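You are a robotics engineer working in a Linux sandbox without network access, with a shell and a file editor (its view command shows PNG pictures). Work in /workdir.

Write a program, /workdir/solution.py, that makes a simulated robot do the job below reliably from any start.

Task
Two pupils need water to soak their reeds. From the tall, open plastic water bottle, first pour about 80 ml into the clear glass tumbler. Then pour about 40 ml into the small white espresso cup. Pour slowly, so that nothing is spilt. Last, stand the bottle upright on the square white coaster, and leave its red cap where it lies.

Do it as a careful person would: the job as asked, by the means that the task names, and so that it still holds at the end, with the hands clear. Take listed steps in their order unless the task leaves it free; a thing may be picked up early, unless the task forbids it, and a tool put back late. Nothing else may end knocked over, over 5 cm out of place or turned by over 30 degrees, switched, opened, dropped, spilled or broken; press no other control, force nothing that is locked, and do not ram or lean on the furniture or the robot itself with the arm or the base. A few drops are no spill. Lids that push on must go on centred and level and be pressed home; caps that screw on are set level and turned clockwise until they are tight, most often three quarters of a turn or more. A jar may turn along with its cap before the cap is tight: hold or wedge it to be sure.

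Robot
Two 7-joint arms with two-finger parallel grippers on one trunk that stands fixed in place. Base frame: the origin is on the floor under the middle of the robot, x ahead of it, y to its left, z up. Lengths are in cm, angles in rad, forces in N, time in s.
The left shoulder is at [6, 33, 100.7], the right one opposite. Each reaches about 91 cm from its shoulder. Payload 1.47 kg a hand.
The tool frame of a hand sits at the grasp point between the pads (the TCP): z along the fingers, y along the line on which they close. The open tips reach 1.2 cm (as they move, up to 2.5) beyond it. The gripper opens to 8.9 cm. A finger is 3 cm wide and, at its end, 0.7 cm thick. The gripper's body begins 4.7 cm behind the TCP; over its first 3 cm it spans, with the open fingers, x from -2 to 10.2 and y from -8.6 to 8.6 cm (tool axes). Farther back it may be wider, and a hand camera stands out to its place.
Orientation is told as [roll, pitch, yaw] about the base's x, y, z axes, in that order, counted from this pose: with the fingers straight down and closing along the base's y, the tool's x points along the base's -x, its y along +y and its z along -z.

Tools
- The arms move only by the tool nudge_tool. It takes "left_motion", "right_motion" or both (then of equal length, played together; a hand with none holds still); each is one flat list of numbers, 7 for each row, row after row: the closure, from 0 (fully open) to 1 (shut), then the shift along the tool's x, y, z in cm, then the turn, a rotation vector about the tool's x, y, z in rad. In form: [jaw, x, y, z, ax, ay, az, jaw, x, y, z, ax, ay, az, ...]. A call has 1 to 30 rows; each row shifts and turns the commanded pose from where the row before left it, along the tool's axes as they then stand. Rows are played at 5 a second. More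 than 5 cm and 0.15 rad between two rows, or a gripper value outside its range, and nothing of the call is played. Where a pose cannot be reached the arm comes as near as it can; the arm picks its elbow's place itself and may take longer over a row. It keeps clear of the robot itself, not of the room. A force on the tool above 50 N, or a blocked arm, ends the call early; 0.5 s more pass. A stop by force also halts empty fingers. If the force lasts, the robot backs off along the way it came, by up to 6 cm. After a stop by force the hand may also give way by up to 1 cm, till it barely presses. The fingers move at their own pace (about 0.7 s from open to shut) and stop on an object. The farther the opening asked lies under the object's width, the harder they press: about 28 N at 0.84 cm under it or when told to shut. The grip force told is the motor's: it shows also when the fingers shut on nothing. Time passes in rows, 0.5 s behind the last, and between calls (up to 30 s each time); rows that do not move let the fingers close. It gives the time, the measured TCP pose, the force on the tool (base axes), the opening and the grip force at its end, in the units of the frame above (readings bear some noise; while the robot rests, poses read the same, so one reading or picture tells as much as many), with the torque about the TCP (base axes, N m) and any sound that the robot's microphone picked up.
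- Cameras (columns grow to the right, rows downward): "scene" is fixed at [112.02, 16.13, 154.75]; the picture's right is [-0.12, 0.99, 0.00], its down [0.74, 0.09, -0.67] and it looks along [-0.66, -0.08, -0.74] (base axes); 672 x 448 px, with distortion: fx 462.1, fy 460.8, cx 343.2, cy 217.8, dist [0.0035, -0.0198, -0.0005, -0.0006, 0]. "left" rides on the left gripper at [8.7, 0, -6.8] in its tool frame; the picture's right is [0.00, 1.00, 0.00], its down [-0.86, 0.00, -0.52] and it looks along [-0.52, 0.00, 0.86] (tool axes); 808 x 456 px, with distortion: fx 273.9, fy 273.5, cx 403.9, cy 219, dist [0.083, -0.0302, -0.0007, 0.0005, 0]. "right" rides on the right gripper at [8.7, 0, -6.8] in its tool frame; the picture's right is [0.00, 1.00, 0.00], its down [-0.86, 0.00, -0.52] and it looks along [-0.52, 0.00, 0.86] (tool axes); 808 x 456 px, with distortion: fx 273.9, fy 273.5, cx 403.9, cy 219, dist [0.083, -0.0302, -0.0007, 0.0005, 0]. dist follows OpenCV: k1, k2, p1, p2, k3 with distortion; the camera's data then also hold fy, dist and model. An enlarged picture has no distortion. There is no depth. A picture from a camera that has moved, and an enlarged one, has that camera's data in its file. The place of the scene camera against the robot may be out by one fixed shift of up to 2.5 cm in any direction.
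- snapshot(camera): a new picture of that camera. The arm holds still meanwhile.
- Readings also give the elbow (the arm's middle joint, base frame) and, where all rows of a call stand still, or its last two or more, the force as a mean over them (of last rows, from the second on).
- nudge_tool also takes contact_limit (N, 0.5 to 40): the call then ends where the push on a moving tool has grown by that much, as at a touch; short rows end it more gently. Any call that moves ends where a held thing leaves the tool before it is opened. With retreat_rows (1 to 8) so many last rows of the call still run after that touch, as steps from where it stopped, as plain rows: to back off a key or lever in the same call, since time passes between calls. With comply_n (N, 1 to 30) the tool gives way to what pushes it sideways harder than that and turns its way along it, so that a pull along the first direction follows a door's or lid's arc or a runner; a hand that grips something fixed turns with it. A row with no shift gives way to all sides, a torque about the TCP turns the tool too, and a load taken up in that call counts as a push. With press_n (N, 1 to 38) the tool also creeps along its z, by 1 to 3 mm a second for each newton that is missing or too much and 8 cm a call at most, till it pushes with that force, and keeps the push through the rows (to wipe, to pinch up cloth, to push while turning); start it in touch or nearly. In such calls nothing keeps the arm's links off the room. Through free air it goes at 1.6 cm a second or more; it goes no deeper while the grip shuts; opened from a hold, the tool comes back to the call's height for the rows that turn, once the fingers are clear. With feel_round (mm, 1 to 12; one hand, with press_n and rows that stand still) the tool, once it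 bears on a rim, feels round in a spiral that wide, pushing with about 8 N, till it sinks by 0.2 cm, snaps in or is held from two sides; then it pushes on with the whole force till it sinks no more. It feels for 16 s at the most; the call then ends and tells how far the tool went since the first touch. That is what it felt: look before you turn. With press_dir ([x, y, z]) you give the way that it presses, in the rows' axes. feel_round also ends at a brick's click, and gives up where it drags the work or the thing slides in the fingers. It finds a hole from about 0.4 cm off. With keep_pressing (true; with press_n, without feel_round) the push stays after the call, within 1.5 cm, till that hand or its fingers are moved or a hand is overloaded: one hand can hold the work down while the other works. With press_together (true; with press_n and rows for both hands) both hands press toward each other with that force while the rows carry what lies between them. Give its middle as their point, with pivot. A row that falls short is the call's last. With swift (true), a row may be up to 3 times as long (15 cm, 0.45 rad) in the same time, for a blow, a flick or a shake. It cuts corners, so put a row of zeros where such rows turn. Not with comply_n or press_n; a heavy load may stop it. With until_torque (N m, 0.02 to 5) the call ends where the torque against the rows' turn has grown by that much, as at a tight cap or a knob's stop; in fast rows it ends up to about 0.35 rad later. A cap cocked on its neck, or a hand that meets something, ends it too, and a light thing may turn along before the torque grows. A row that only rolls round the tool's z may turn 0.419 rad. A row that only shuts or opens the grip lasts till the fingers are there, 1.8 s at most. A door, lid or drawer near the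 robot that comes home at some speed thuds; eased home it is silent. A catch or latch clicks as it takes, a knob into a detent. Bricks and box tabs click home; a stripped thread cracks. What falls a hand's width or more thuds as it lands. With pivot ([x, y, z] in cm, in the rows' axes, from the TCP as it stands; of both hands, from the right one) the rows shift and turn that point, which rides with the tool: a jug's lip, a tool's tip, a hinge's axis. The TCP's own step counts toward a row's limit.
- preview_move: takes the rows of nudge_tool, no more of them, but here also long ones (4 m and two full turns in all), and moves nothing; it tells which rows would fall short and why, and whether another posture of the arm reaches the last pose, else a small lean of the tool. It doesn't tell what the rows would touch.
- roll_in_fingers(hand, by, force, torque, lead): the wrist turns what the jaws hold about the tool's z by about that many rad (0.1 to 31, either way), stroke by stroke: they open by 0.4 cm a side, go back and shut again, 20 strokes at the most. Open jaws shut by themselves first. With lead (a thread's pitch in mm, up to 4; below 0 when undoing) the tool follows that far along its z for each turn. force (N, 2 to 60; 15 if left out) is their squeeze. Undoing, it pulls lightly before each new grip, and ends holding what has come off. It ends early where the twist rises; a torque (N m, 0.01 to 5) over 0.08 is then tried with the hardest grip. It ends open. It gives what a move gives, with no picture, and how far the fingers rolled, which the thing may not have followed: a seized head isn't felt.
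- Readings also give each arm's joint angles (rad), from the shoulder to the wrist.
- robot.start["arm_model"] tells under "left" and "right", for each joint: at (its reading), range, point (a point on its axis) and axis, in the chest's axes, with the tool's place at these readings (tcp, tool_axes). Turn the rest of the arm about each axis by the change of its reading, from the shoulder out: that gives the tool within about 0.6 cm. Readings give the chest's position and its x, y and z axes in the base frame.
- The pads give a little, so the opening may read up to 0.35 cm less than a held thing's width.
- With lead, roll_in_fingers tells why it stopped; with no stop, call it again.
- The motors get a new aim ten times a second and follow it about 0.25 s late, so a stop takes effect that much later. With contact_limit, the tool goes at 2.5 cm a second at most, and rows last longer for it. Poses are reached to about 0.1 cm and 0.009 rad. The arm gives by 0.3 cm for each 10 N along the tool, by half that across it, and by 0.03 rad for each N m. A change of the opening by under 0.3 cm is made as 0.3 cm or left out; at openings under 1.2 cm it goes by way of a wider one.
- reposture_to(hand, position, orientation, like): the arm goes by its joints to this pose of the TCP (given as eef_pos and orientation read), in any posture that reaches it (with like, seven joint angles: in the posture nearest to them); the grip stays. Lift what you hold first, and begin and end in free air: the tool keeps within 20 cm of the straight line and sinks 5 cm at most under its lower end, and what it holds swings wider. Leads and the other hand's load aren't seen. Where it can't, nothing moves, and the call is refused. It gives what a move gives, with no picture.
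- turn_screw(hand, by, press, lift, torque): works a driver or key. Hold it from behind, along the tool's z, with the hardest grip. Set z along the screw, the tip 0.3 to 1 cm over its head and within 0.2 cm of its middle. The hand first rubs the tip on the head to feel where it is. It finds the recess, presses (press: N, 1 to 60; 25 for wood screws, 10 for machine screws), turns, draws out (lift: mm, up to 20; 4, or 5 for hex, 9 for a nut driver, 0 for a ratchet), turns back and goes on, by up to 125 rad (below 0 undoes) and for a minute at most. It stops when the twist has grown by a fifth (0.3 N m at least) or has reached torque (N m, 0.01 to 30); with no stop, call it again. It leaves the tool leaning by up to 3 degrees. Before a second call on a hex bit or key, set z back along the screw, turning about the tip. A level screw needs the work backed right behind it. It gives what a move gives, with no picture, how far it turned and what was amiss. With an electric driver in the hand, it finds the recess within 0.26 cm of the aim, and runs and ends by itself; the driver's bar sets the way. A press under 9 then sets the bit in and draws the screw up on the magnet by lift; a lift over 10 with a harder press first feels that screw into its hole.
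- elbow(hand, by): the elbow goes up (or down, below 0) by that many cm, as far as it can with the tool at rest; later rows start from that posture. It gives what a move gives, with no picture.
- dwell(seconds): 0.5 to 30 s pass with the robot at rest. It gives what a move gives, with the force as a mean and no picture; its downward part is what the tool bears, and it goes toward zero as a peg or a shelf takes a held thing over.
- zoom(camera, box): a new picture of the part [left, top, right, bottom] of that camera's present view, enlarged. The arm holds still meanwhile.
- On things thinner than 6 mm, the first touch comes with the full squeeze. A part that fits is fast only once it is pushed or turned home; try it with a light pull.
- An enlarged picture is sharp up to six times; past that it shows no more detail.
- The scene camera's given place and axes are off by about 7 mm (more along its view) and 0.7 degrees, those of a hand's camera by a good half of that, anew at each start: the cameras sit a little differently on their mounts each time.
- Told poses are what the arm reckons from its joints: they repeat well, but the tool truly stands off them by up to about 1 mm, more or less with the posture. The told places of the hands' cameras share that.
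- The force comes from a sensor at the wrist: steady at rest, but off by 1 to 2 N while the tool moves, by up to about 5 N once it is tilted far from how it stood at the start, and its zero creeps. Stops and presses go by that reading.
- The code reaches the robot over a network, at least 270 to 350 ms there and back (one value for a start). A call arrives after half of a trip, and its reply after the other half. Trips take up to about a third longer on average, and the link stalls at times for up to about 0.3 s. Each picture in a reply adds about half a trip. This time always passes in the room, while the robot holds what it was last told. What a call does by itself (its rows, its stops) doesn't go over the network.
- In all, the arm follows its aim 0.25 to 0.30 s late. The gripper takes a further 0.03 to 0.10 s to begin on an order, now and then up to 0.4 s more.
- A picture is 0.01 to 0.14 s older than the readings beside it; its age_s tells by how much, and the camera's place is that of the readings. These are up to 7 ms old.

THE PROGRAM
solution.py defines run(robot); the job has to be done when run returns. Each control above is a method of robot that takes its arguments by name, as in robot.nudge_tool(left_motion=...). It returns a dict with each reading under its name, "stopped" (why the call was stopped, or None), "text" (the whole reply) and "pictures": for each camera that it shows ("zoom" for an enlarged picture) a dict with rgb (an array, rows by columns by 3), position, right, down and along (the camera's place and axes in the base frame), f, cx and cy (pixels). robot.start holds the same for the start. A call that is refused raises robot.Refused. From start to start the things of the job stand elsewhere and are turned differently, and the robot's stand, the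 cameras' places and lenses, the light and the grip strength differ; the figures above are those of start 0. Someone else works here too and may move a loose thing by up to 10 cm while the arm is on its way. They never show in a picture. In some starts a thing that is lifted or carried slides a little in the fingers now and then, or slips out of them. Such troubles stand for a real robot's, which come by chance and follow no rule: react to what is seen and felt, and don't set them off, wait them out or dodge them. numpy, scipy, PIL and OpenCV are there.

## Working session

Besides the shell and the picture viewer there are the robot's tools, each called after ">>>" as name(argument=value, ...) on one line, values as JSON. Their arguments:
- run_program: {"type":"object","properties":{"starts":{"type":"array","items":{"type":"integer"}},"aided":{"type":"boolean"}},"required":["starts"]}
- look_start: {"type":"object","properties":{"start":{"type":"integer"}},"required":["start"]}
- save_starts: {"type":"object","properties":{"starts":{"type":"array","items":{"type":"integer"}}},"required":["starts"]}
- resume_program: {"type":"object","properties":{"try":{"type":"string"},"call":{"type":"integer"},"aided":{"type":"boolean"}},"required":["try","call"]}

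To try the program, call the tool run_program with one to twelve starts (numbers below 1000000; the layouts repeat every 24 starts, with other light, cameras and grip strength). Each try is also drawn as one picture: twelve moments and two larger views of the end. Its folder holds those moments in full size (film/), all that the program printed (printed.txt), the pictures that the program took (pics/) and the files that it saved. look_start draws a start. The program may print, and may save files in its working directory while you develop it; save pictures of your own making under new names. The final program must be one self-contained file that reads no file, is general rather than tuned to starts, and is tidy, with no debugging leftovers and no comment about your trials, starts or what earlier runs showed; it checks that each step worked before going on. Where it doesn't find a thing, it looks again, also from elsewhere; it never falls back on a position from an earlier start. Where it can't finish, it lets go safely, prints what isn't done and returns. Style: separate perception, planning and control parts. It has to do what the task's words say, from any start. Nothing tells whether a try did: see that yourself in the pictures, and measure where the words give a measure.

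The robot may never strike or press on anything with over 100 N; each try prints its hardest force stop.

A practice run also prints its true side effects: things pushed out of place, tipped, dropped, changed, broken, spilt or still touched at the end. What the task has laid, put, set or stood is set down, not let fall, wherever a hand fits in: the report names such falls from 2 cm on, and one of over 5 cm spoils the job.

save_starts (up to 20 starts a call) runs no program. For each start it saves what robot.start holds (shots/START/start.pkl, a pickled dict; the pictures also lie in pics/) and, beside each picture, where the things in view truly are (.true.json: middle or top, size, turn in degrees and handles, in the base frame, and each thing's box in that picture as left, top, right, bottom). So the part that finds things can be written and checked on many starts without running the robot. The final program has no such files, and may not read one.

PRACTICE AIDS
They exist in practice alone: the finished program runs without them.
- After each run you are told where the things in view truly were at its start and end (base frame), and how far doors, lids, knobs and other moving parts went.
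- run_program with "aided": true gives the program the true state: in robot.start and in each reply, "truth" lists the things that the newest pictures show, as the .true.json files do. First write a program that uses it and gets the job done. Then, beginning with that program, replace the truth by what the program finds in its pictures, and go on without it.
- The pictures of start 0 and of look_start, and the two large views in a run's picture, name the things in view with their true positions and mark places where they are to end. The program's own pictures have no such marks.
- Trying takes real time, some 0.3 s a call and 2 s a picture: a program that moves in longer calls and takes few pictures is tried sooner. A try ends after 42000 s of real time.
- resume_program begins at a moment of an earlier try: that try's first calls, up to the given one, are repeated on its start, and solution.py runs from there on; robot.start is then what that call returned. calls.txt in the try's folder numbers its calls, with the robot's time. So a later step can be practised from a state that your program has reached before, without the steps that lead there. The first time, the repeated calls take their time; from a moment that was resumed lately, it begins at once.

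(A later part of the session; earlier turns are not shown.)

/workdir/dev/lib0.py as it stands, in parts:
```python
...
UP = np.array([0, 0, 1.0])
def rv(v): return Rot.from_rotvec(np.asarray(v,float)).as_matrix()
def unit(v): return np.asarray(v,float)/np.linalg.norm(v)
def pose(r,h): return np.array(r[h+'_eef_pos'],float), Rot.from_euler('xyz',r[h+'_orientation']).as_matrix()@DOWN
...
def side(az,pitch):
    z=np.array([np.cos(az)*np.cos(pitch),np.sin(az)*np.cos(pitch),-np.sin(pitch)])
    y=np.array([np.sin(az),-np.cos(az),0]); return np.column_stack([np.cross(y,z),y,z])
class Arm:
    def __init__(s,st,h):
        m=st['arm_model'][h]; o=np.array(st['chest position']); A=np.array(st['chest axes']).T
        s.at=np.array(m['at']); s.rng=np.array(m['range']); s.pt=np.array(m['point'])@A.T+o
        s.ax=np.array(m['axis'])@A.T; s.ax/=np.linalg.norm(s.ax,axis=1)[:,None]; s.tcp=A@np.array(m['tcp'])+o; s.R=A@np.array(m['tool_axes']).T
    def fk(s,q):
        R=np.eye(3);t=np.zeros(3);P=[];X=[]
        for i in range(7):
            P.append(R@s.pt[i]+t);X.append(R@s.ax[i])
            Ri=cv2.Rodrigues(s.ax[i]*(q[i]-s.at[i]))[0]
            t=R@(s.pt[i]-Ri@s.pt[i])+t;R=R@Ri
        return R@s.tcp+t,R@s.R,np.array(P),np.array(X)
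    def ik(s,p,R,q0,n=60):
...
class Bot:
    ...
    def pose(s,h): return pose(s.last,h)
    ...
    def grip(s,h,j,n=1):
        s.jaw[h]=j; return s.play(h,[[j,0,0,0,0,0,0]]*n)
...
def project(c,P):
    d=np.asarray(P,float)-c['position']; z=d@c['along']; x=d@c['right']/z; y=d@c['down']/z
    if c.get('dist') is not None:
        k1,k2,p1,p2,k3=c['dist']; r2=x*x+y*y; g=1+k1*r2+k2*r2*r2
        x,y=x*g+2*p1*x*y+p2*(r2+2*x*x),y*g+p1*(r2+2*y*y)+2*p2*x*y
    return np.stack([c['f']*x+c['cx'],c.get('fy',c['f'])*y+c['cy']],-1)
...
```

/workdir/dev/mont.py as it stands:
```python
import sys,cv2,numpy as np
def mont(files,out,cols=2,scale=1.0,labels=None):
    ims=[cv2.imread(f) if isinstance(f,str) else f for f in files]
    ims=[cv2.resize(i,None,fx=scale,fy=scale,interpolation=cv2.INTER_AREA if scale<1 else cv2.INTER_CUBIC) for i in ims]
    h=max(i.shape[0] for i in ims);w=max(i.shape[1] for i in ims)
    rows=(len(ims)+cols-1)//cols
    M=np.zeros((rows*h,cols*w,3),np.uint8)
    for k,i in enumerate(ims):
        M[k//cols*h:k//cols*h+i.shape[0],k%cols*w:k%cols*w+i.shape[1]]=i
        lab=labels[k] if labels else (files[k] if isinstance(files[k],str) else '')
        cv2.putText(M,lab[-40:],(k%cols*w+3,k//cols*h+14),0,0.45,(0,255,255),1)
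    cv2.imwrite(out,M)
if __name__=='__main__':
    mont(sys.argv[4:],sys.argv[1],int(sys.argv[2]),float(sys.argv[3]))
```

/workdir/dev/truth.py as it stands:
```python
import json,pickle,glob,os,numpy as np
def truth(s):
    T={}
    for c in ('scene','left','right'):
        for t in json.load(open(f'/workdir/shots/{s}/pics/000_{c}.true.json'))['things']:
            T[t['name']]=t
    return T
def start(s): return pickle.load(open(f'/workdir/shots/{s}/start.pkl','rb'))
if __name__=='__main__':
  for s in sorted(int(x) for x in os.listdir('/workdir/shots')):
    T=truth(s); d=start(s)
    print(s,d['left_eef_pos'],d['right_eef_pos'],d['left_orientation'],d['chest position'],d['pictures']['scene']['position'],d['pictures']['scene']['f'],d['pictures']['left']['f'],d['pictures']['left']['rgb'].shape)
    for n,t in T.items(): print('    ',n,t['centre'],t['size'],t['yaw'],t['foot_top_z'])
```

View /workdir/dev/m1.png

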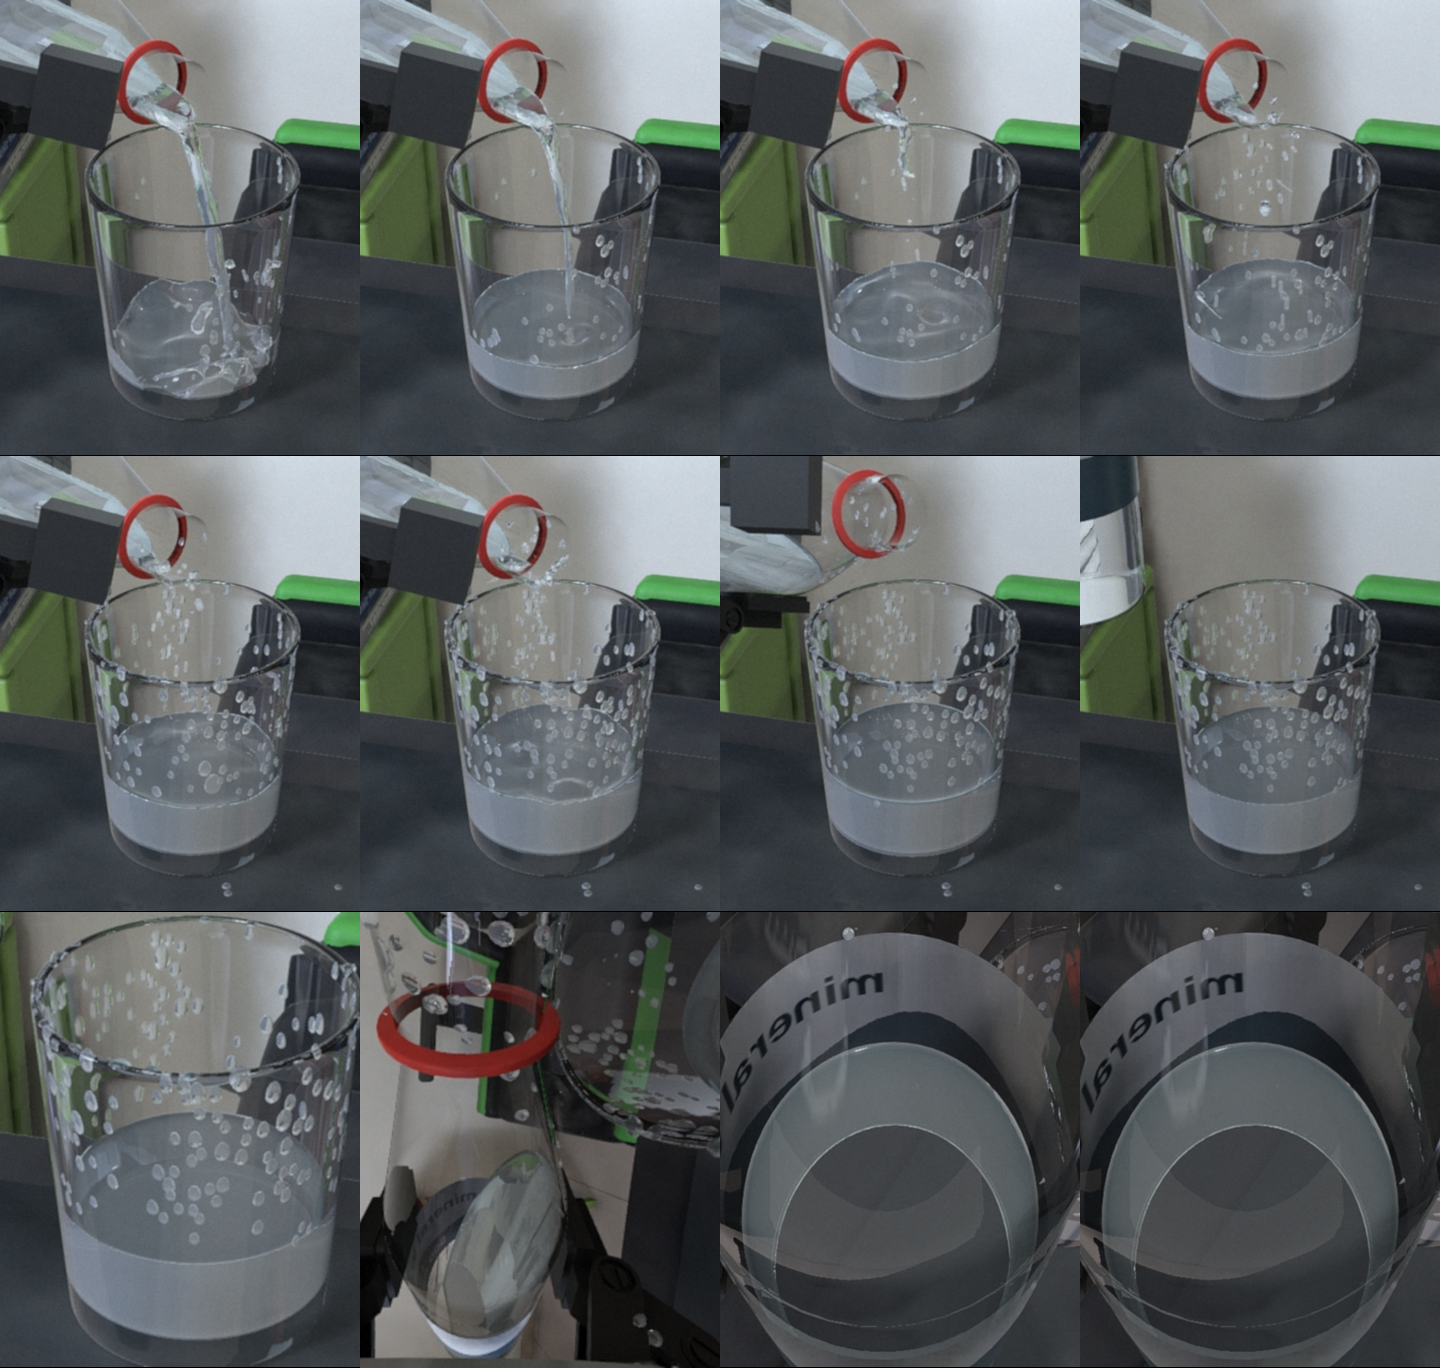

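```bash
cd /workdir; cat > dev/t4.py <<'E'
from lib0 import *
from mont import *
def load(R,name):
    c=pickle.load(open(f'/workdir/runs/{R}/cams.pkl','rb'))[name]; c['bgr']=cv2.imread(f'/workdir/runs/{R}/my_{name}.png'); return c
def rect(c,P0,z0,z1,half,s=60):
    im=c['bgr']
    d=unit(np.r_[P0[:2]-c['position'][:2],0]); u=np.cross(d,UP)
    X,Z=np.meshgrid(np.arange(-half,half,1/s),np.arange(z1,z0,-1/s))
    uv=project(c,P0+X[...,None]*u+Z[...,None]*UP).astype(np.float32)
    return cv2.remap(im,uv[...,0],uv[...,1],cv2.INTER_CUBIC)
def circ(c,im,P,r,k,col=(0,255,0),A=np.eye(3),n=60):
    a=np.linspace(0,2*np.pi,n,endpoint=False)
    for u in project(c,P+r*(np.cos(a)[:,None]*A[:,0]+np.sin(a)[:,None]*A[:,1])): cv2.circle(im,tuple(int(x) for x in ((u+.5)*k-.5)*16),16,col,-1,cv2.LINE_AA,4)
def big(c,k,g=1.5): return np.clip(cv2.resize(c['bgr'],None,fx=k,fy=k,interpolation=cv2.INTER_CUBIC)*g,0,255).astype(np.uint8)
if __name__=='__main__':
    c=load('004_start0','rend'); im=big(c,2)
    P=np.array([85.3,23.5,75.3]); d=unit(P-c['position']); u=unit(np.cross(d,UP)); w=np.cross(u,d); P=P+0.2*u-0.22*w
    circ(c,im,P+UP*9.1,4.0,2);circ(c,im,P+UP*0.9,3.22,2);circ(c,im,P+UP*3.3,3.38,2,(0,0,255))
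    out=[im[:,400:1200]]
    for R,n,i,h in (('003_start0','l0z',9,9.3),('004_start0','lev2',-3,6.2)):
        c=load(R,n); im=big(c,2); L=pickle.load(open(f'/workdir/runs/{R}/log.pkl','rb'))
        p,Rt=pose(L[i][2],'left'); A=Rt@side(0,np.radians(15)).T; foot=p-A[:,2]*11.55
        circ(c,im,foot+A[:,2]*10.1,3.07,2,A=A);circ(c,im,foot+A[:,2]*h,3.0,2,(0,0,255),A=A)
        out.append(im[:,400:1200])
    mont(out,'m1.png',3,0.8)
E
cd dev; python3 t4.py
```

```text
(no output)
```

View /workdir/dev/m1.png

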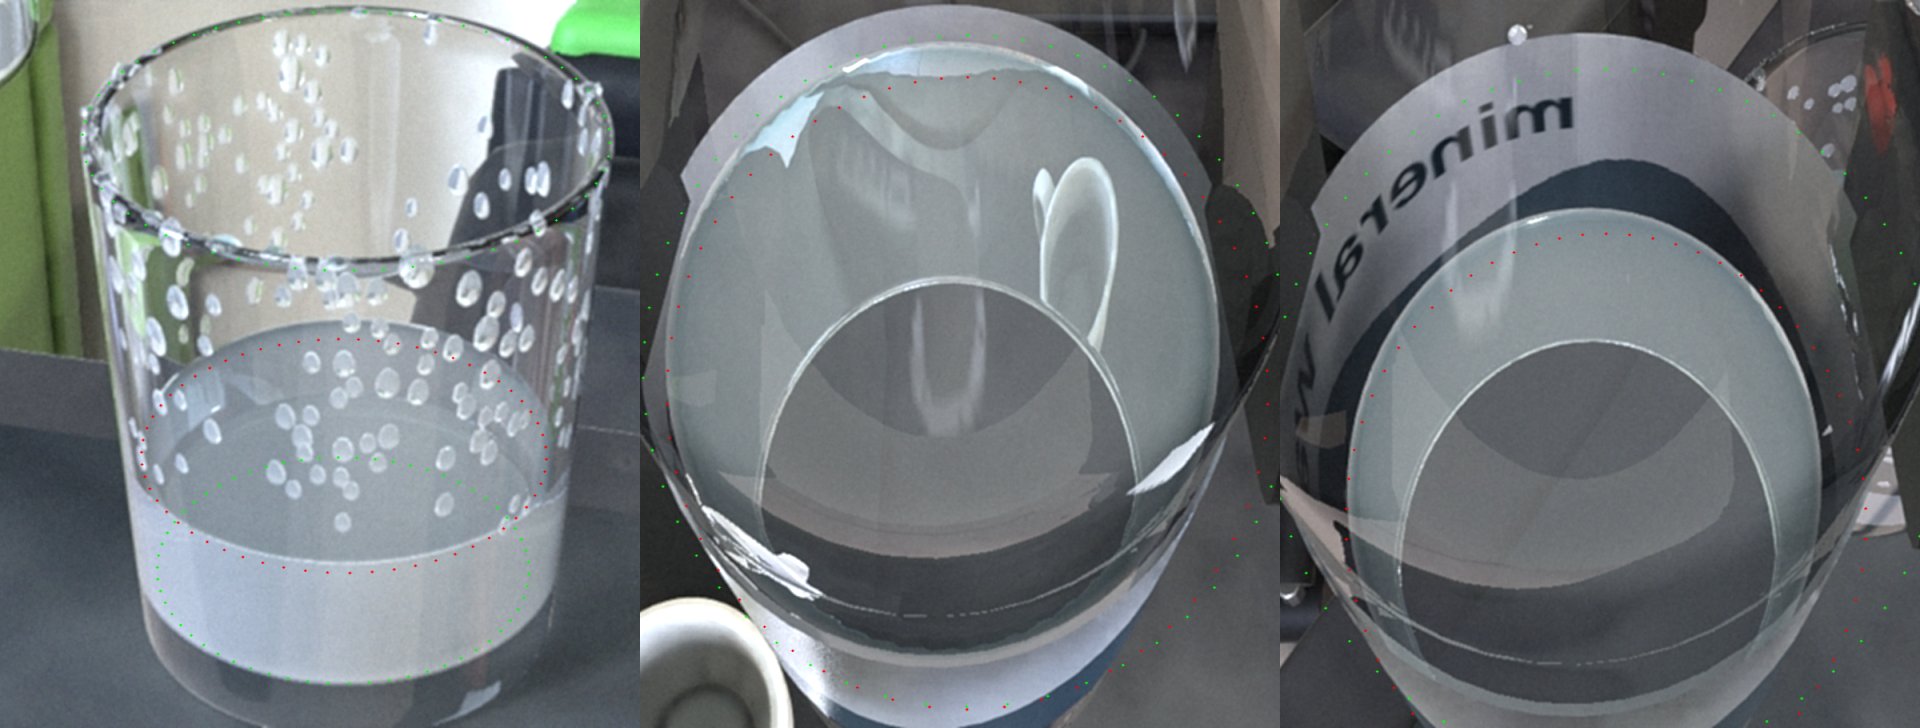

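```bash
cd /workdir; cat > dev/t5.py <<'E'
from lib0 import *
from truth import *
np.set_printoptions(precision=2,suppress=True,linewidth=150)
st=start(0)
L=pickle.load(open('/workdir/runs/003_start0/log.pkl','rb'))
last=st
for i,(n,k,r) in enumerate(L):
    if n=='reposture_to': print(i+1,n,np.array(k['like']),np.array(r[k['hand']+'_joint angles']))
    for h in ('left','right'):
        if h+'_motion' in k and len(k[h+'_motion'])>30:
            A=Arm(st,h); q=np.array(last[h+'_joint angles']); p,R=pose(last,h)
            for row in np.reshape(k[h+'_motion'],(-1,7)):
                p=p+R@row[1:4];R=R@rv(row[4:]); q,e=A.ik(p,R,q)
            print(i+1,h,len(k[h+'_motion'])//7,r['time_s']-last['time_s'],'pred',q,'real',np.array(r[h+'_joint angles']),'wrist',A.fk(q)[2][4],A.fk(r[h+'_joint angles'])[2][4])
    if 'time_s' in r: last=r
E
cd dev; python3 t5.py; python3 mont.py m1.png 2 1.2 ../runs/003_start0/my_{r0,r1,l0,s1}.png
```

```text
1 right 10 2.8 pred [ 0.72 -0.59 -0.59  1.86 -0.32  1.77 -2.99] real [ 0.8  -0.61 -0.62  1.85 -0.35  1.79 -2.96] wrist [ 30.48 -41.12 141.68] [ 30.58 -41.44 141.74]
2 reposture_to [-0.19  0.54  0.07  2.04 -1.34 -1.51  0.53] [-1.45  1.33  1.75  2.41  0.9   0.29 -2.17]
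3 reposture_to [ 0.16  0.29 -0.14  2.52 -0.86 -1.11  0.29] [ 0.24 -0.01 -0.27  2.38 -1.18 -0.87  0.73]
4 left 13 3.5 pred [ 0.34  0.84 -0.09  2.01 -0.58 -1.1   0.22] real [ 0.32  0.84 -0.08  2.01 -0.58 -1.09  0.21] wrist [47.17 22.4  85.72] [47.17 22.44 85.71]
9 left 18 4.5 pred [ 0.11  0.26 -0.1   1.97 -1.24 -0.8   0.9 ] real [ 0.12  0.26 -0.1   1.96 -1.25 -0.79  0.91] wrist [ 50.48  31.94 112.8 ] [ 50.52  31.92 113.01]
17 left 21 8.3 pred [ 0.11  0.77 -0.27  1.79 -0.42 -0.8   0.42] real [ 0.11  0.77 -0.28  1.79 -0.43 -0.81  0.43] wrist [55.24 38.35 94.83] [55.35 38.56 94.89]
18 right 8 2.6000000000000014 pred [-0.75  1.36  1.52  1.92  0.89 -0.17 -2.26] real [-0.75  1.36  1.52  1.93  0.84 -0.16 -2.21] wrist [ 51.43 -20.53 104.18] [ 51.27 -20.57 103.88]
20 left 30 6.899999999999999 pred [ 0.51  1.08 -0.74  1.66 -0.12 -0.54 -0.14] real [ 0.51  1.08 -0.73  1.66 -0.09 -0.53 -0.15] wrist [57.55 35.15 90.73] [57.45 34.79 90.56]
21 left 12 3.299999999999997 pred [ 0.69  1.23 -0.97  1.61 -0.   -0.38 -0.29] real [ 0.68  1.23 -0.96  1.61 -0.01 -0.39 -0.29] wrist [58.48 32.35 91.1 ] [58.5  32.47 91.15]
115 left 30 8.5 pred [ 0.36  0.96 -0.55  1.7  -0.21 -0.63 -0.03] real [ 0.36  0.96 -0.55  1.71 -0.2  -0.64 -0.04] wrist [56.71 36.46 91.22] [56.65 36.41 91.2 ]
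116 left 21 5.099999999999994 pred [ 0.09  0.76 -0.24  1.8  -0.41 -0.8   0.39] real [ 0.11  0.76 -0.27  1.8  -0.41 -0.8   0.41] wrist [55.08 38.15 94.73] [55.14 38.28 94.95]
```

View /workdir/dev/m1.png

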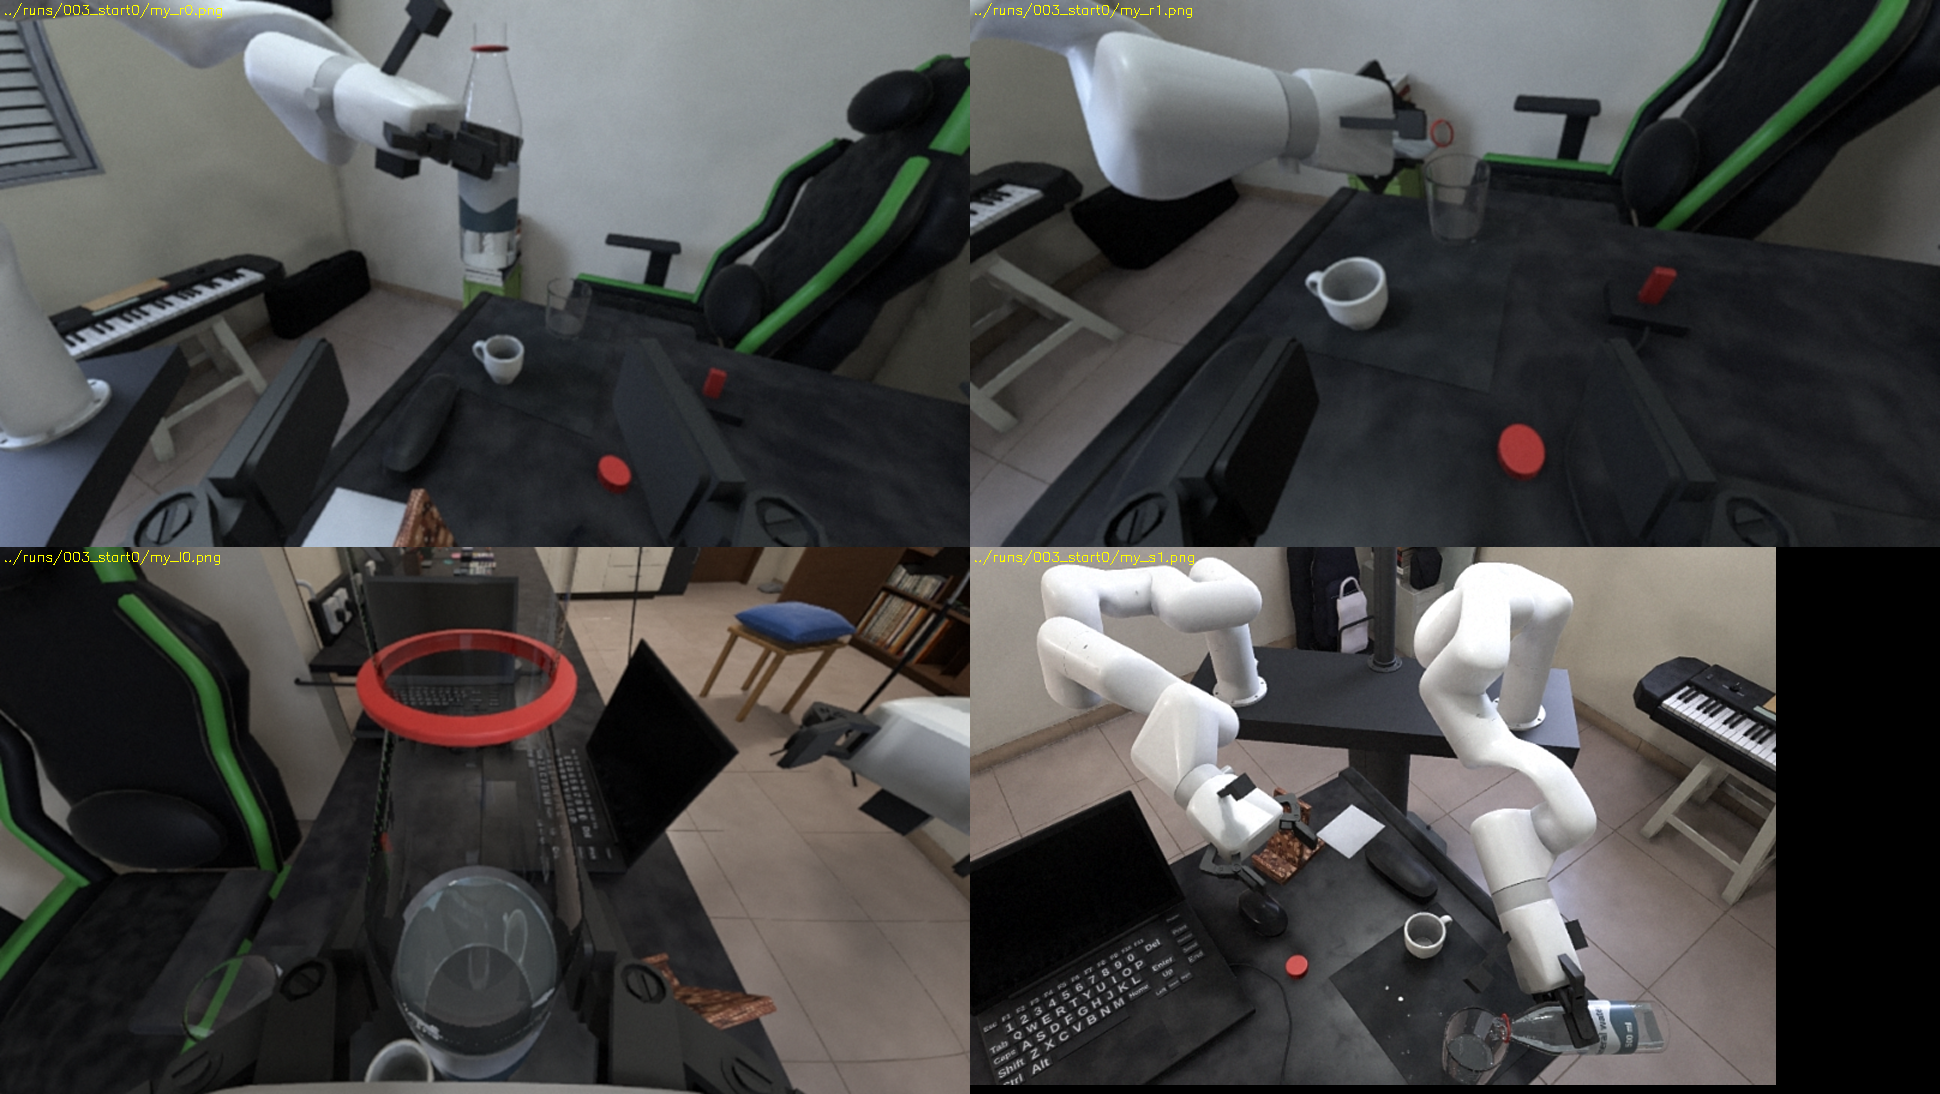

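```bash
cd /workdir; mkdir -p dev/src; cat > dev/src/a_base.py <<'E'
"""Pour 80 ml into the tumbler and 40 ml into the espresso cup, then stand the bottle on the coaster.

The left hand holds the bottle from the side and its camera does most of the seeing; the right
hand stands aside and only looks. Amounts are dosed with a model of the flow over the bottle's
lip and checked on the water level in the bottle. Units: cm, ml, rad, s, N.
"""
from dataclasses import dataclass, field, replace
from typing import NamedTuple

import cv2
import numpy as np
from scipy import ndimage
from scipy.optimize import least_squares
from scipy.spatial.transform import Rotation

# ======================================================================================
# The job and the sizes of its things
# ======================================================================================

SERVINGS = (("tumbler", 80.0), ("cup", 40.0))


class Shape(NamedTuple):
    mark: float     # height over the desk of the outline that the thing is found by
    radius: float   # of the room that the thing takes up
    top: float


SHAPES = {
    "bottle": Shape(19.6, 3.1, 21.3),
    "tumbler": Shape(9.4, 4.0, 9.5),
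    "cup": Shape(5.8, 3.0, 5.9),
    "coaster": Shape(0.3, 6.6, 0.3),
}
CUP_HANDLE_REACH, CUP_HANDLE_TOP = 5.4, 5.6
COASTER_SIDES = (8.5, 10.0)
LOW_CLUTTER = 3.8       # flat things up to this height may lie anywhere on the desk

BOTTLE_HEIGHTS = (0.1, 0.7, 13.5, 14.5, 15.5, 19.0, 21.3)
BOTTLE_BORES = (2.6, 3.0, 3.0, 2.85, 2.55, 1.28, 1.28)     # inner radius at those heights
BODY_RADIUS, MOUTH_RADIUS, RING_RADIUS = 3.05, 1.35, 1.65
RING_HEIGHT, MOUTH_HEIGHT = SHAPES["bottle"].mark, SHAPES["bottle"].top
LABEL_TOP = 10.1

CAMERA_IN_TOOL = np.array([8.7, 0.0, -6.8])
CAMERA_DIP = np.arctan2(0.52, 0.86)


class Failure(Exception):
    """A step did not work and cannot be put right."""


# ======================================================================================
# Geometry
# ======================================================================================

UP = np.array([0.0, 0.0, 1.0])
FINGERS_DOWN = np.diag([-1.0, 1.0, -1.0])
DEG = np.pi / 180


def unit(v):
    return v / np.linalg.norm(v, axis=-1, keepdims=True)


def turn(vector):
    return cv2.Rodrigues(np.asarray(vector, float))[0]


def turn_vector(matrix):
    return cv2.Rodrigues(matrix)[0].ravel()


def heading(azimuth):
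    return np.array([np.cos(azimuth), np.sin(azimuth), 0.0])


def azimuth_of(v):
    return np.arctan2(v[1], v[0])


def at_height(point, z):
    return np.array([point[0], point[1], z])


def circle(radius, z, angles):
    radius, z, angles = np.broadcast_arrays(radius, z, angles)
    return np.stack([radius * np.cos(angles), radius * np.sin(angles), z], -1)


def all_round(count):
    return np.linspace(0, 2 * np.pi, count, endpoint=False)


class Pose(NamedTuple):
    p: np.ndarray
    R: np.ndarray

    def __matmul__(self, other):
        return Pose(self.p + self.R @ other.p, self.R @ other.R)

    def inverse(self):
        return Pose(-self.R.T @ self.p, self.R.T)

    def apply(self, points):
        return self.p + points @ self.R.T

    def shifted(self, by):
        return Pose(self.p + by, self.R)

    def toward(self, other, share):
        return Pose(self.p + share * (other.p - self.p),
                    self.R @ turn(share * turn_vector(self.R.T @ other.R)))

    def steps_to(self, other, shift, angle):
        return max(np.linalg.norm(other.p - self.p) / shift,
                   np.linalg.norm(turn_vector(self.R.T @ other.R)) / angle)


def pointing(azimuth, pitch):
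    """Tool axes with the fingers along an azimuth, pitched down, and the camera on top."""
    z = heading(azimuth) * np.cos(pitch) - UP * np.sin(pitch)
    y = heading(azimuth - np.pi / 2)
    return np.column_stack([np.cross(y, z), y, z])


@dataclass
class Desk:
    """What is known of the desk: its height, where the things stand, and other tall things."""
    z: float
    places: dict
    clutter: np.ndarray = field(default_factory=lambda: np.zeros((0, 4)))   # x, y, radius, top

    def point(self, name, height=0.0):
        return at_height(self.places[name], self.z + height)


E
cat > dev/src/c_plan.py <<'E'
# ======================================================================================
# Planning: the arm and its room
# ======================================================================================

GRIP_HEIGHT, GRIP_PITCH = 11.5, 15 * DEG
OPEN_WIDTH, HOLD_WIDTH = 8.3, 5.5
GRIP_ON_BOTTLE = Pose(GRIP_HEIGHT * UP, pointing(0.0, GRIP_PITCH))
MARGIN = 1.5


class Arm:
    """Kinematics of one arm; like the robot, it follows a path with the least joint motion."""
    LONGEST_STRETCH = 63.8      # from the shoulder to the wrist

    def __init__(self, start, side):
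        model = start["arm_model"][side]
        chest = Pose(np.array(start["chest position"]), np.array(start["chest axes"]).T)
        self.home = np.array(model["at"])
        self.low, self.high = np.array(model["range"]).T + [[0.06], [-0.06]]
        self.points = chest.apply(np.array(model["point"]))
        self.axes = unit(np.array(model["axis"]) @ chest.R.T)
        self.tool = chest @ Pose(np.array(model["tcp"]), np.array(model["tool_axes"]).T)
        self.shoulder = self.points[0]

    def forward(self, joints):
        link, points, axes = Pose(np.zeros(3), np.eye(3)), [], []
        for point, axis, angle in zip(self.points, self.axes, joints - self.home):
            points.append(link.apply(point))
            axes.append(link.R @ axis)
            R = turn(axis * angle)
            link = link @ Pose(point - R @ point, R)
        return link @ self.tool, np.array(points), np.array(axes)

    def solve(self, pose, joints):
        """Joint angles near the given ones that reach the pose, or None."""
        for _ in range(40):
            tool, points, axes = self.forward(joints)
            error = np.r_[(pose.p - tool.p) / 25, turn_vector(pose.R @ tool.R.T)]
            if np.linalg.norm(error) < 3e-3:
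                stretch = np.linalg.norm(points[4] - self.shoulder)
                return joints if stretch < self.LONGEST_STRETCH else None
            J = np.vstack([np.cross(axes, tool.p - points).T / 25, axes.T])
            step = J.T @ np.linalg.solve(J @ J.T + 2e-3 * np.eye(6), error)
            joints = np.clip(joints + step * min(1, 0.4 / np.abs(step).max()), self.low, self.high)
        return None

    def trace(self, path, joints):
        """Poses and joint angles all along a path, or None if some of it is out of reach."""
        states = [(self.forward(joints)[0], joints)]
        for goal in path:
            first = states[-1][0]
            count = int(first.steps_to(goal, 2.5, 0.15)) + 1
            for k in range(1, count + 1):
                pose = first.toward(goal, k / count)
                joints = self.solve(pose, joints)
                if joints is None:
                    return None
                states.append((pose, joints))
        return states

    def strain(self, joints):
        """Zero in an easy posture; grows toward full stretch and the joints' limits."""
        stretch = np.linalg.norm(self.forward(joints)[1][4] - self.shoulder)
        slack = np.minimum(joints - self.low, self.high - joints).min()
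        return max(0, stretch - self.LONGEST_STRETCH + 3) / 3 + max(0, 0.2 - slack) / 0.2

    def wrist_balls(self, joints):
        _, points, axes = self.forward(joints)
        wrist, aside = points[4], axes[5]
        back = axes[4] * np.sign(axes[4] @ (points[3] - wrist))
        centres = [wrist, wrist - 2 * aside, wrist + 6.5 * aside,
                   wrist + 6.5 * aside + 7 * back, wrist + 2 * aside + 14 * back, wrist + 22 * back]
        return np.column_stack([centres, np.full(len(centres), 5.0)])


def hand_balls(opening):
    """Balls (x, y, z, radius) that cover the gripper and its camera, in the tool frame."""
    pad = opening / 2
    half = [(x, pad + out, z, r) for x in (-0.8, 0.8)
            for out, z, r in ((0.2, 1.5, 0.9), (0.5, 0, 1.0), (0.6, -1.4, 1.1), (0.8, -2.8, 1.2))]
    half += [(0, pad + 1.3, -4.5, 1.8), (0, pad / 2 + 4.6, -7.2, 1.9), (0, 4.8, -9.5, 2.3),
             (0, 2.2, -8.5, 3.4), (0, 1.5, -12, 4.2)]
    middle = [(-3.8, 0, -10.5, 2.6), (0, 0, -16, 5.0), (0, 0, -21, 4.6), (0, 0, -26, 4.6),
              (9.3, 0, -7.8, 2.3)]
    return np.vstack([half, np.array(half) * [1, -1, 1, 1], middle])


def bottle_balls():
    body = [(0, 0, z, 3.1) for z in np.linspace(3.1, 13.3, 9)]
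    neck = [(0, 0, z, r) for z, r in ((15, 2.65), (16.5, 2.15), (18, 1.65), (19.6, 1.65), (21, 1.35))]
    heel = np.column_stack([circle(2.5, 0.6, all_round(16)), np.full(16, 0.6)])
    return np.vstack([body, neck, heel])


def placed(balls, pose):
    return np.column_stack([pose.apply(balls[:, :3]), balls[:, 3]])


def loaded_hand_balls(held):
    return np.vstack([hand_balls(HOLD_WIDTH), placed(bottle_balls(), held)])


def columns_of(desk, names):
    """Upright cylinders (x, y, radius, top) that hold the named things."""
    columns = [(*desk.places[n], SHAPES[n].radius, desk.z + SHAPES[n].top) for n in names]
    if "cup" in names:
        columns.append((*desk.places["cup"], CUP_HANDLE_REACH, desk.z + CUP_HANDLE_TOP))
    return np.array(columns).reshape(-1, 4)


def obstacles(desk, names=("tumbler", "cup")):
    return np.vstack([columns_of(desk, names), desk.clutter, (0, 0, 1e3, desk.z + LOW_CLUTTER)])


def gaps(balls, columns):
    """How far each ball's centre is beside, and over, each column."""
    beside = np.linalg.norm(balls[:, None, :2] - columns[:, :2], axis=-1) - columns[:, 2]
    return np.maximum(beside, 0), balls[:, 2:3] - columns[:, 3]


def clearance(balls, columns):
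    beside, over = gaps(balls, columns)
    return (np.hypot(beside, np.maximum(over, 0)) - balls[:, 3:]).min()


def lift_needed(balls, columns, margin):
    beside, over = gaps(balls, columns)
    room = (balls[:, 3:] + margin) ** 2 - beside ** 2
    return np.max(np.sqrt(np.abs(room)) - over, where=room > 0, initial=0.0)


def least_clearance(arm, states, balls, columns):
    return min(clearance(np.vstack([placed(balls, pose), arm.wrist_balls(joints)]), columns)
               for pose, joints in states)


def raised(pose, desk):
    """The same pose at the height at which a held bottle clears everything on the desk."""
    return Pose(at_height(pose.p, obstacles(desk)[:, 3].max() + 3.0 + GRIP_HEIGHT), pose.R)


def viewing_pose(eye, target):
    sight = np.subtract(target, eye)
    dip = np.arctan2(-sight[2], np.hypot(*sight[:2]))
    R = pointing(azimuth_of(sight), dip - CAMERA_DIP + 12 * DEG)
    return Pose(eye - R @ CAMERA_IN_TOOL, R)


# ======================================================================================
# Planning: taking the bottle and setting it down
# ======================================================================================


def upright(foot, azimuth):
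    return Pose(foot, turn(azimuth * UP))


def backed_off(grip, distance):
    """A pose on the way to a grip: straight behind it at first, then curving upward."""
    return grip.shifted(-distance * grip.R[:, 2] + 0.1 * max(0, distance - 6) ** 2 * UP)


def choose_side(arm, joints, desk, foot, route):
    """The azimuth from which the open hand has most room round a bottle that stands at `foot`.

    `route` gives the path of the hand for a grip pose.
    """
    straight = azimuth_of(foot - arm.shoulder)
    balls, columns, options = hand_balls(OPEN_WIDTH), obstacles(desk), []
    for swing in np.arange(-56, 41, 8) * DEG:
        states = arm.trace(route(upright(foot, straight + swing) @ GRIP_ON_BOTTLE), joints)
        if states is None:
            continue
        room = least_clearance(arm, states, balls, columns[:-1])
        strain = max(arm.strain(q) for _, q in states[len(states) // 2:])
        options.append((min(room, 2.5) - 0.7 * strain - 0.6 * abs(swing), room, straight + swing))
    if not options or max(options)[1] < -0.5:
        raise Failure("the hand has no free way there")
    return max(options)[2]


# ======================================================================================
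# Planning: where to hold the bottle for a pour
# ======================================================================================

RIM_GAP = 0.7           # between the bottle's neck and the rim that it pours over
LIP_SETBACK = {"tumbler": 1.3, "cup": 0.9}      # the stream arcs forward from the lip


@dataclass
class Stance:
    """A way to hold the bottle over a vessel: the tool pose for every tilt of the bottle."""
    lip: np.ndarray     # where the lip would be without any lift
    azimuth: float      # the way that the mouth points
    spin: float         # of the hand round the bottle's axis; at 0 it would be on top
    held: Pose
    tilts: tuple = (0.0,)
    lifts: tuple = (0.0,)

    def lift(self, tilt):
        return np.interp(tilt, self.tilts, self.lifts)

    def pose(self, tilt):
        lean = turn(self.azimuth * UP) @ turn([0, tilt, 0])
        foot = self.lip + self.lift(tilt) * UP - lean @ [MOUTH_RADIUS, 0, MOUTH_HEIGHT]
        return Pose(foot, lean @ turn(self.spin * UP)) @ self.held.inverse()

    def way_in(self, tilt, desk):
        """Upright on high, tilted on high, and lower down with the vessel in full view."""
        sight = self.pose(tilt).shifted(max(1.0, 11.0 - self.lift(tilt)) * UP + 1.5 * heading(self.azimuth))
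        high = Pose(at_height(sight.p, max(sight.p[2], raised(sight, desk).p[2])), sight.R)
        return [Pose(high.p, self.pose(0.0).R), high, sight]


def with_lifts(stance, desk, name, tilts, wrists=None):
    """The stance with the lip, at each tilt, as low as the room round the vessel allows."""
    flat = replace(stance, tilts=(0.0,), lifts=(0.0,))
    own = columns_of(desk, [name])
    others = obstacles(desk, [n for n, _ in SERVINGS if n != name])
    balls, lifts = loaded_hand_balls(stance.held), []
    for k, tilt in enumerate(tilts):
        body = placed(balls if wrists is None else np.vstack([balls, wrists[k]]), flat.pose(tilt))
        lifts.append(max(lift_needed(body, own, RIM_GAP), lift_needed(body, others[:-1], MARGIN),
                         lift_needed(body, others[-1:], 0.3)))
    return replace(stance, tilts=tuple(tilts), lifts=tuple(lifts))


def fit_stance(arm, joints, desk, name, stance, tilts, from_afar):
    """Fit a stance to the vessel and the whole arm. Gives it and its strain, or None."""
    lip = desk.point(name, SHAPES[name].top) - LIP_SETBACK[name] * heading(stance.azimuth)
    stance = with_lifts(replace(stance, lip=lip), desk, name, tilts)
    if from_afar:
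        states = arm.trace(stance.way_in(tilts[0], desk), joints)
        if states is None:
            return None
        joints = states[-1][1]
    wrists, strain = [], 0.0
    for tilt in tilts:
        states = arm.trace([stance.pose(tilt)], joints)
        if states is None:
            return None
        pose, joints = states[-1]
        wrists.append(placed(arm.wrist_balls(joints), pose.inverse()))
        strain = max(strain, arm.strain(joints))
    return with_lifts(stance, desk, name, tilts, wrists), strain


def choose_stance(arm, joints, desk, name, held, tilts, first_flow):
    """The stance in easy reach in which the water has the shortest fall."""
    straight = azimuth_of(desk.point(name) - arm.shoulder)
    options = []
    for side in (1, -1):
        for swing in np.arange(-50, 51, 12.5) * DEG:
            for spin in (50 * DEG, 62 * DEG):
                draft = Stance(np.zeros(3), straight - side * (85 * DEG + swing), side * spin, held)
                fit = fit_stance(arm, joints, desk, name, draft, tilts, True)
                if fit is not None:
                    cost = fit[0].lift(first_flow) + fit[1] + 0.6 * abs(swing) + 0.5 * (side < 0)
                    options.append((cost, fit[0]))
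    if not options:
        raise Failure(f"the {name} is out of reach")
    return min(options, key=lambda option: option[0])[1]


E
cat > dev/t6.py <<'E'
import pickle,time
exec(open('/workdir/dev/src/a_base.py').read()+open('/workdir/dev/src/c_plan.py').read())
from truth import *
from mont import *
import lib0
np.set_printoptions(precision=2,suppress=True,linewidth=150)
def true_desk(T):
    d=Desk(75.0,{'bottle':np.array(T['water bottle']['centre'][:2]),'tumbler':np.array(T['tumbler']['centre'][:2]),'coaster':np.array(T['coaster']['centre'][:2])})
    c=T['espresso cup']; d.places['cup']=np.array(c['centre'][:2])-1.2*heading(c['yaw']*DEG)[:2]
    if 'cork phone stand' in T:
        s=T['cork phone stand']; u=heading(s['yaw']*DEG)[:2]; v=heading(s['yaw']*DEG+np.pi/2)[:2]
        d.clutter=np.array([[*(s['centre'][:2]+a*u+b*v),0.5,75+np.interp(b,[-2,2,4,4.1],[3,13.2,13.2,2])] for a in np.linspace(-3.3,3.3,8) for b in range(-5,6)])
    return d
if __name__=='__main__':
  R='/workdir/runs/003_start0'; C=pickle.load(open(R+'/cams.pkl','rb')); L=pickle.load(open(R+'/log.pkl','rb')); arm=Arm(start(0),'left'); out=[]
  for n,i in (('r0',9),('r1',20),('s1',110)):
    c=C[n]; im=cv2.imread(f'{R}/my_{n}.png'); im=cv2.resize(im,None,fx=2,fy=2); r=L[i][2]; P=Pose(*lib0.pose(r,'left'))
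    for b in np.vstack([placed(hand_balls(5.5),P),arm.wrist_balls(np.array(r['left_joint angles']))]):
        d=unit(b[:3]-c['position']);u=unit(np.cross(d,UP));w=np.cross(u,d);a=all_round(40)[:,None]
        cv2.polylines(im,[(lib0.project(c,b[:3]+b[3]*(np.cos(a)*u+np.sin(a)*w))*2).astype(np.int32)],True,(0,200,0),1)
    out.append(im[:600,:950] if n!='s1' else im[296:,600:])
  mont(out,'m1.png',3,0.7)
  for s in range(12):
    st=start(s); arm=Arm(st,'left'); desk=true_desk(truth(s)); t0=time.time()
    q=arm.solve(viewing_pose(np.array([50,22,118.]),[72,8,78]),np.array([0.3,0.2,0,1.8,0,-0.3,0.]))
    az=choose_side(arm,q,desk,desk.point('bottle'),lambda g:[backed_off(g,d) for d in (17,14,11,8,6,0)])
    g=upright(desk.point('bottle'),az)@GRIP_ON_BOTTLE
    S=arm.trace([backed_off(g,d) for d in (17,14,11,8,6,0)]+[raised(g,desk)],q); q=S[-1][1]
    print(s,st['left_joint angles'],'az',round(az/DEG),'room',round(least_clearance(arm,S,hand_balls(OPEN_WIDTH),obstacles(desk)[:-1]),1),round(least_clearance(arm,S,hand_balls(OPEN_WIDTH),obstacles(desk)[-1:]),1))
    for name,on in (('tumbler',81),('cup',85)):
        tl=np.linspace(on-12,on+9,8)*DEG
        sc=choose_stance(arm,q,desk,name,GRIP_ON_BOTTLE.inverse(),tl,(on+1.5)*DEG)
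        S=arm.trace(sc.way_in(tl[0],desk)+[sc.pose(t) for t in tl],q)
        print('    ',name,round(sc.azimuth/DEG),round(sc.spin/DEG),np.array(sc.lifts),S[-1][1],round(arm.strain(S[-1][1]),2))
        q=arm.trace(sc.way_in(tl[0],desk)[:1],q)[-1][1]
    az=choose_side(arm,q,desk,desk.point('coaster',0.3),lambda g:[raised(g,desk),g,backed_off(g,6),raised(backed_off(g,8),desk)])
    print('     place',round(az/DEG),round(time.time()-t0,1))
E
cd dev; python3 t6.py
```

```text
0 [1.203, -0.531, -0.471, 1.913, -0.234, 1.707, -2.386] az -27 room 3.1 0.5
     tumbler -79 62 [3.68 2.68 1.75 1.57 1.4  1.24 1.09 1.  ] [ 0.3   0.86 -0.4   1.42 -1.68  0.29  0.49] 0.0
     cup -100 50 [5.94 4.91 3.87 2.81 1.89 1.4  1.1  0.88] [-0.84  0.94  1.13  1.99 -2.25  0.86 -0.02] 0.0
     place -62 1.7
1 [1.241, -0.616, -0.473, 1.866, -0.274, 1.827, -2.37] az -56 room 2.3 1.8
     tumbler -102 62 [3.68 2.8  2.32 1.88 1.43 1.24 1.09 1.  ] [ 0.93  1.22 -1.2   1.72 -0.58 -0.53 -0.13] 0.0
     cup -69 62 [5.94 4.91 3.87 2.81 1.94 1.46 1.1  0.88] [ 0.46  0.96 -0.41  1.36 -1.34  0.57  0.32] 0.0
     place -39 1.6
2 [1.045, -0.525, -0.386, 2.023, -0.188, 1.613, -2.438] az -35 room 3.1 1.6
     tumbler -66 62 [5.09 4.11 3.19 2.3  1.47 1.24 1.09 1.  ] [ 0.95  1.2  -0.94  1.25 -0.38  0.59 -0.07] 0.0
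     cup -68 62 [5.94 4.91 3.87 2.81 1.94 1.46 1.1  0.88] [ 0.65  1.04 -0.74  1.43 -1.05  0.39  0.26] 0.0
     place -43 1.5
3 [1.131, -0.536, -0.428, 1.897, -0.216, 1.735, -2.419] az -38 room 3.3 1.5
     tumbler -95 62 [3.68 2.68 1.75 1.57 1.4  1.24 1.09 1.  ] [ 0.05  0.78 -0.05  1.44 -2.28  0.25  0.72] 0.0
     cup -99 50 [5.94 4.91 3.87 2.81 1.89 1.4  1.1  0.88] [ 0.18  0.53 -0.12  1.87 -2.18  0.26  0.56] 0.0
     place -39 1.6
4 [0.988, -0.529, -0.353, 2.096, -0.175, 1.548, -2.457] az -42 room 3.6 1.8
     tumbler -69 62 [3.68 2.68 1.75 1.57 1.4  1.24 1.09 1.  ] [ 0.24  1.01 -0.16  1.12 -1.35  0.65  0.18] 0.0
     cup -75 62 [5.94 4.91 3.87 2.81 1.94 1.46 1.1  0.88] [ 0.73  0.95 -0.63  1.49 -1.24  0.45  0.37] 0.0
     place -34 1.3
5 [1.1, -0.607, -0.602, 2.091, -0.328, 1.571, -2.555] az -47 room 2.8 1.7
     tumbler -98 50 [3.68 2.68 1.75 1.57 1.4  1.24 1.09 1.  ] [ 0.81  0.83 -1.    1.9  -0.92 -0.35 -0.25] 0.0
     cup -69 62 [5.94 4.91 3.87 2.89 2.64 2.39 2.15 1.92] [ 0.22  1.1  -0.07  1.03 -1.41  0.74  0.13] 0.31
     place -39 1.4
6 [0.525, -0.419, -0.19, 2.026, -0.075, 1.527, -2.787] az -29 room 2.7 0.9
     tumbler -78 62 [4.85 3.83 2.89 1.98 1.4  1.24 1.09 1.  ] [ 1.23  1.26 -1.17  1.78  0.26  0.06 -0.62] 0.0
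     cup -91 62 [5.94 4.91 3.87 2.81 1.94 1.46 1.1  0.88] [ 0.44  1.03 -0.69  1.26 -2.48  0.04  1.37] 0.0
     place -39 1.3
7 [1.192, -0.562, -0.463, 1.915, -0.243, 1.735, -2.389] az -25 room 2.6 1.5
     tumbler -64 62 [3.68 2.68 1.75 1.57 1.4  1.24 1.09 1.  ] [ 1.04  1.3  -1.13  1.36 -0.04  0.52 -0.25] 0.0
     cup -76 62 [5.94 4.91 3.87 2.81 1.94 1.46 1.1  0.88] [-0.17  0.97  0.3   1.31 -1.98  0.68  0.3 ] 0.0
     place -35 1.4
8 [0.833, -0.401, -0.222, 1.84, -0.087, 1.695, -2.524] az -30 room 7.8 1.1
     tumbler -77 50 [4.15 3.28 2.44 1.67 1.4  1.24 1.09 1.  ] [ 0.36  0.71 -0.1   1.55 -1.25  0.61  0.07] 0.0
     cup -91 62 [5.94 4.91 3.87 2.81 1.94 1.46 1.1  0.88] [ 0.41  1.07 -0.69  1.18 -2.33  0.01  1.22] 0.0
     place -34 1.1
9 [1.204, -0.407, -0.473, 1.782, -0.183, 1.724, -2.403] az -57 room 2.4 2.2
     tumbler 56 -62 [3.68 2.68 1.75 1.57 1.4  1.24 1.09 1.  ] [-0.13  1.24  0.89  1.2   0.3   0.06  0.42] 0.0
     cup -68 62 [5.94 4.91 3.87 2.81 1.94 1.46 1.1  0.88] [ 0.53  0.97 -0.54  1.4  -1.25  0.5   0.32] 0.0
     place -40 1.3
10 [1.587, -0.71, -0.853, 1.995, -0.517, 1.653, -2.313] az -57 room 1.7 1.8
     tumbler -91 62 [3.68 2.68 1.75 1.57 1.4  1.24 1.09 1.  ] [ 0.95  1.08 -1.11  1.52 -1.57 -0.11  0.85] 0.0
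     cup -68 62 [5.94 4.91 3.87 2.81 1.94 1.46 1.1  0.88] [ 0.4   0.97 -0.36  1.32 -1.35  0.6   0.31] 0.0
     place -39 1.4
11 [0.979, -0.463, -0.332, 1.981, -0.147, 1.602, -2.466] az -26 room 4.9 0.9
     tumbler -93 62 [3.68 2.68 1.75 1.57 1.4  1.24 1.09 1.  ] [-0.44  1.15  0.8   1.2  -2.22  0.56 -0.01] 0.0
     cup -100 50 [5.94 4.91 3.87 2.81 1.89 1.4  1.1  0.88] [-0.6   1.04  1.01  1.66 -2.16  0.8  -0.16] 0.0
     place -50 1.7
```

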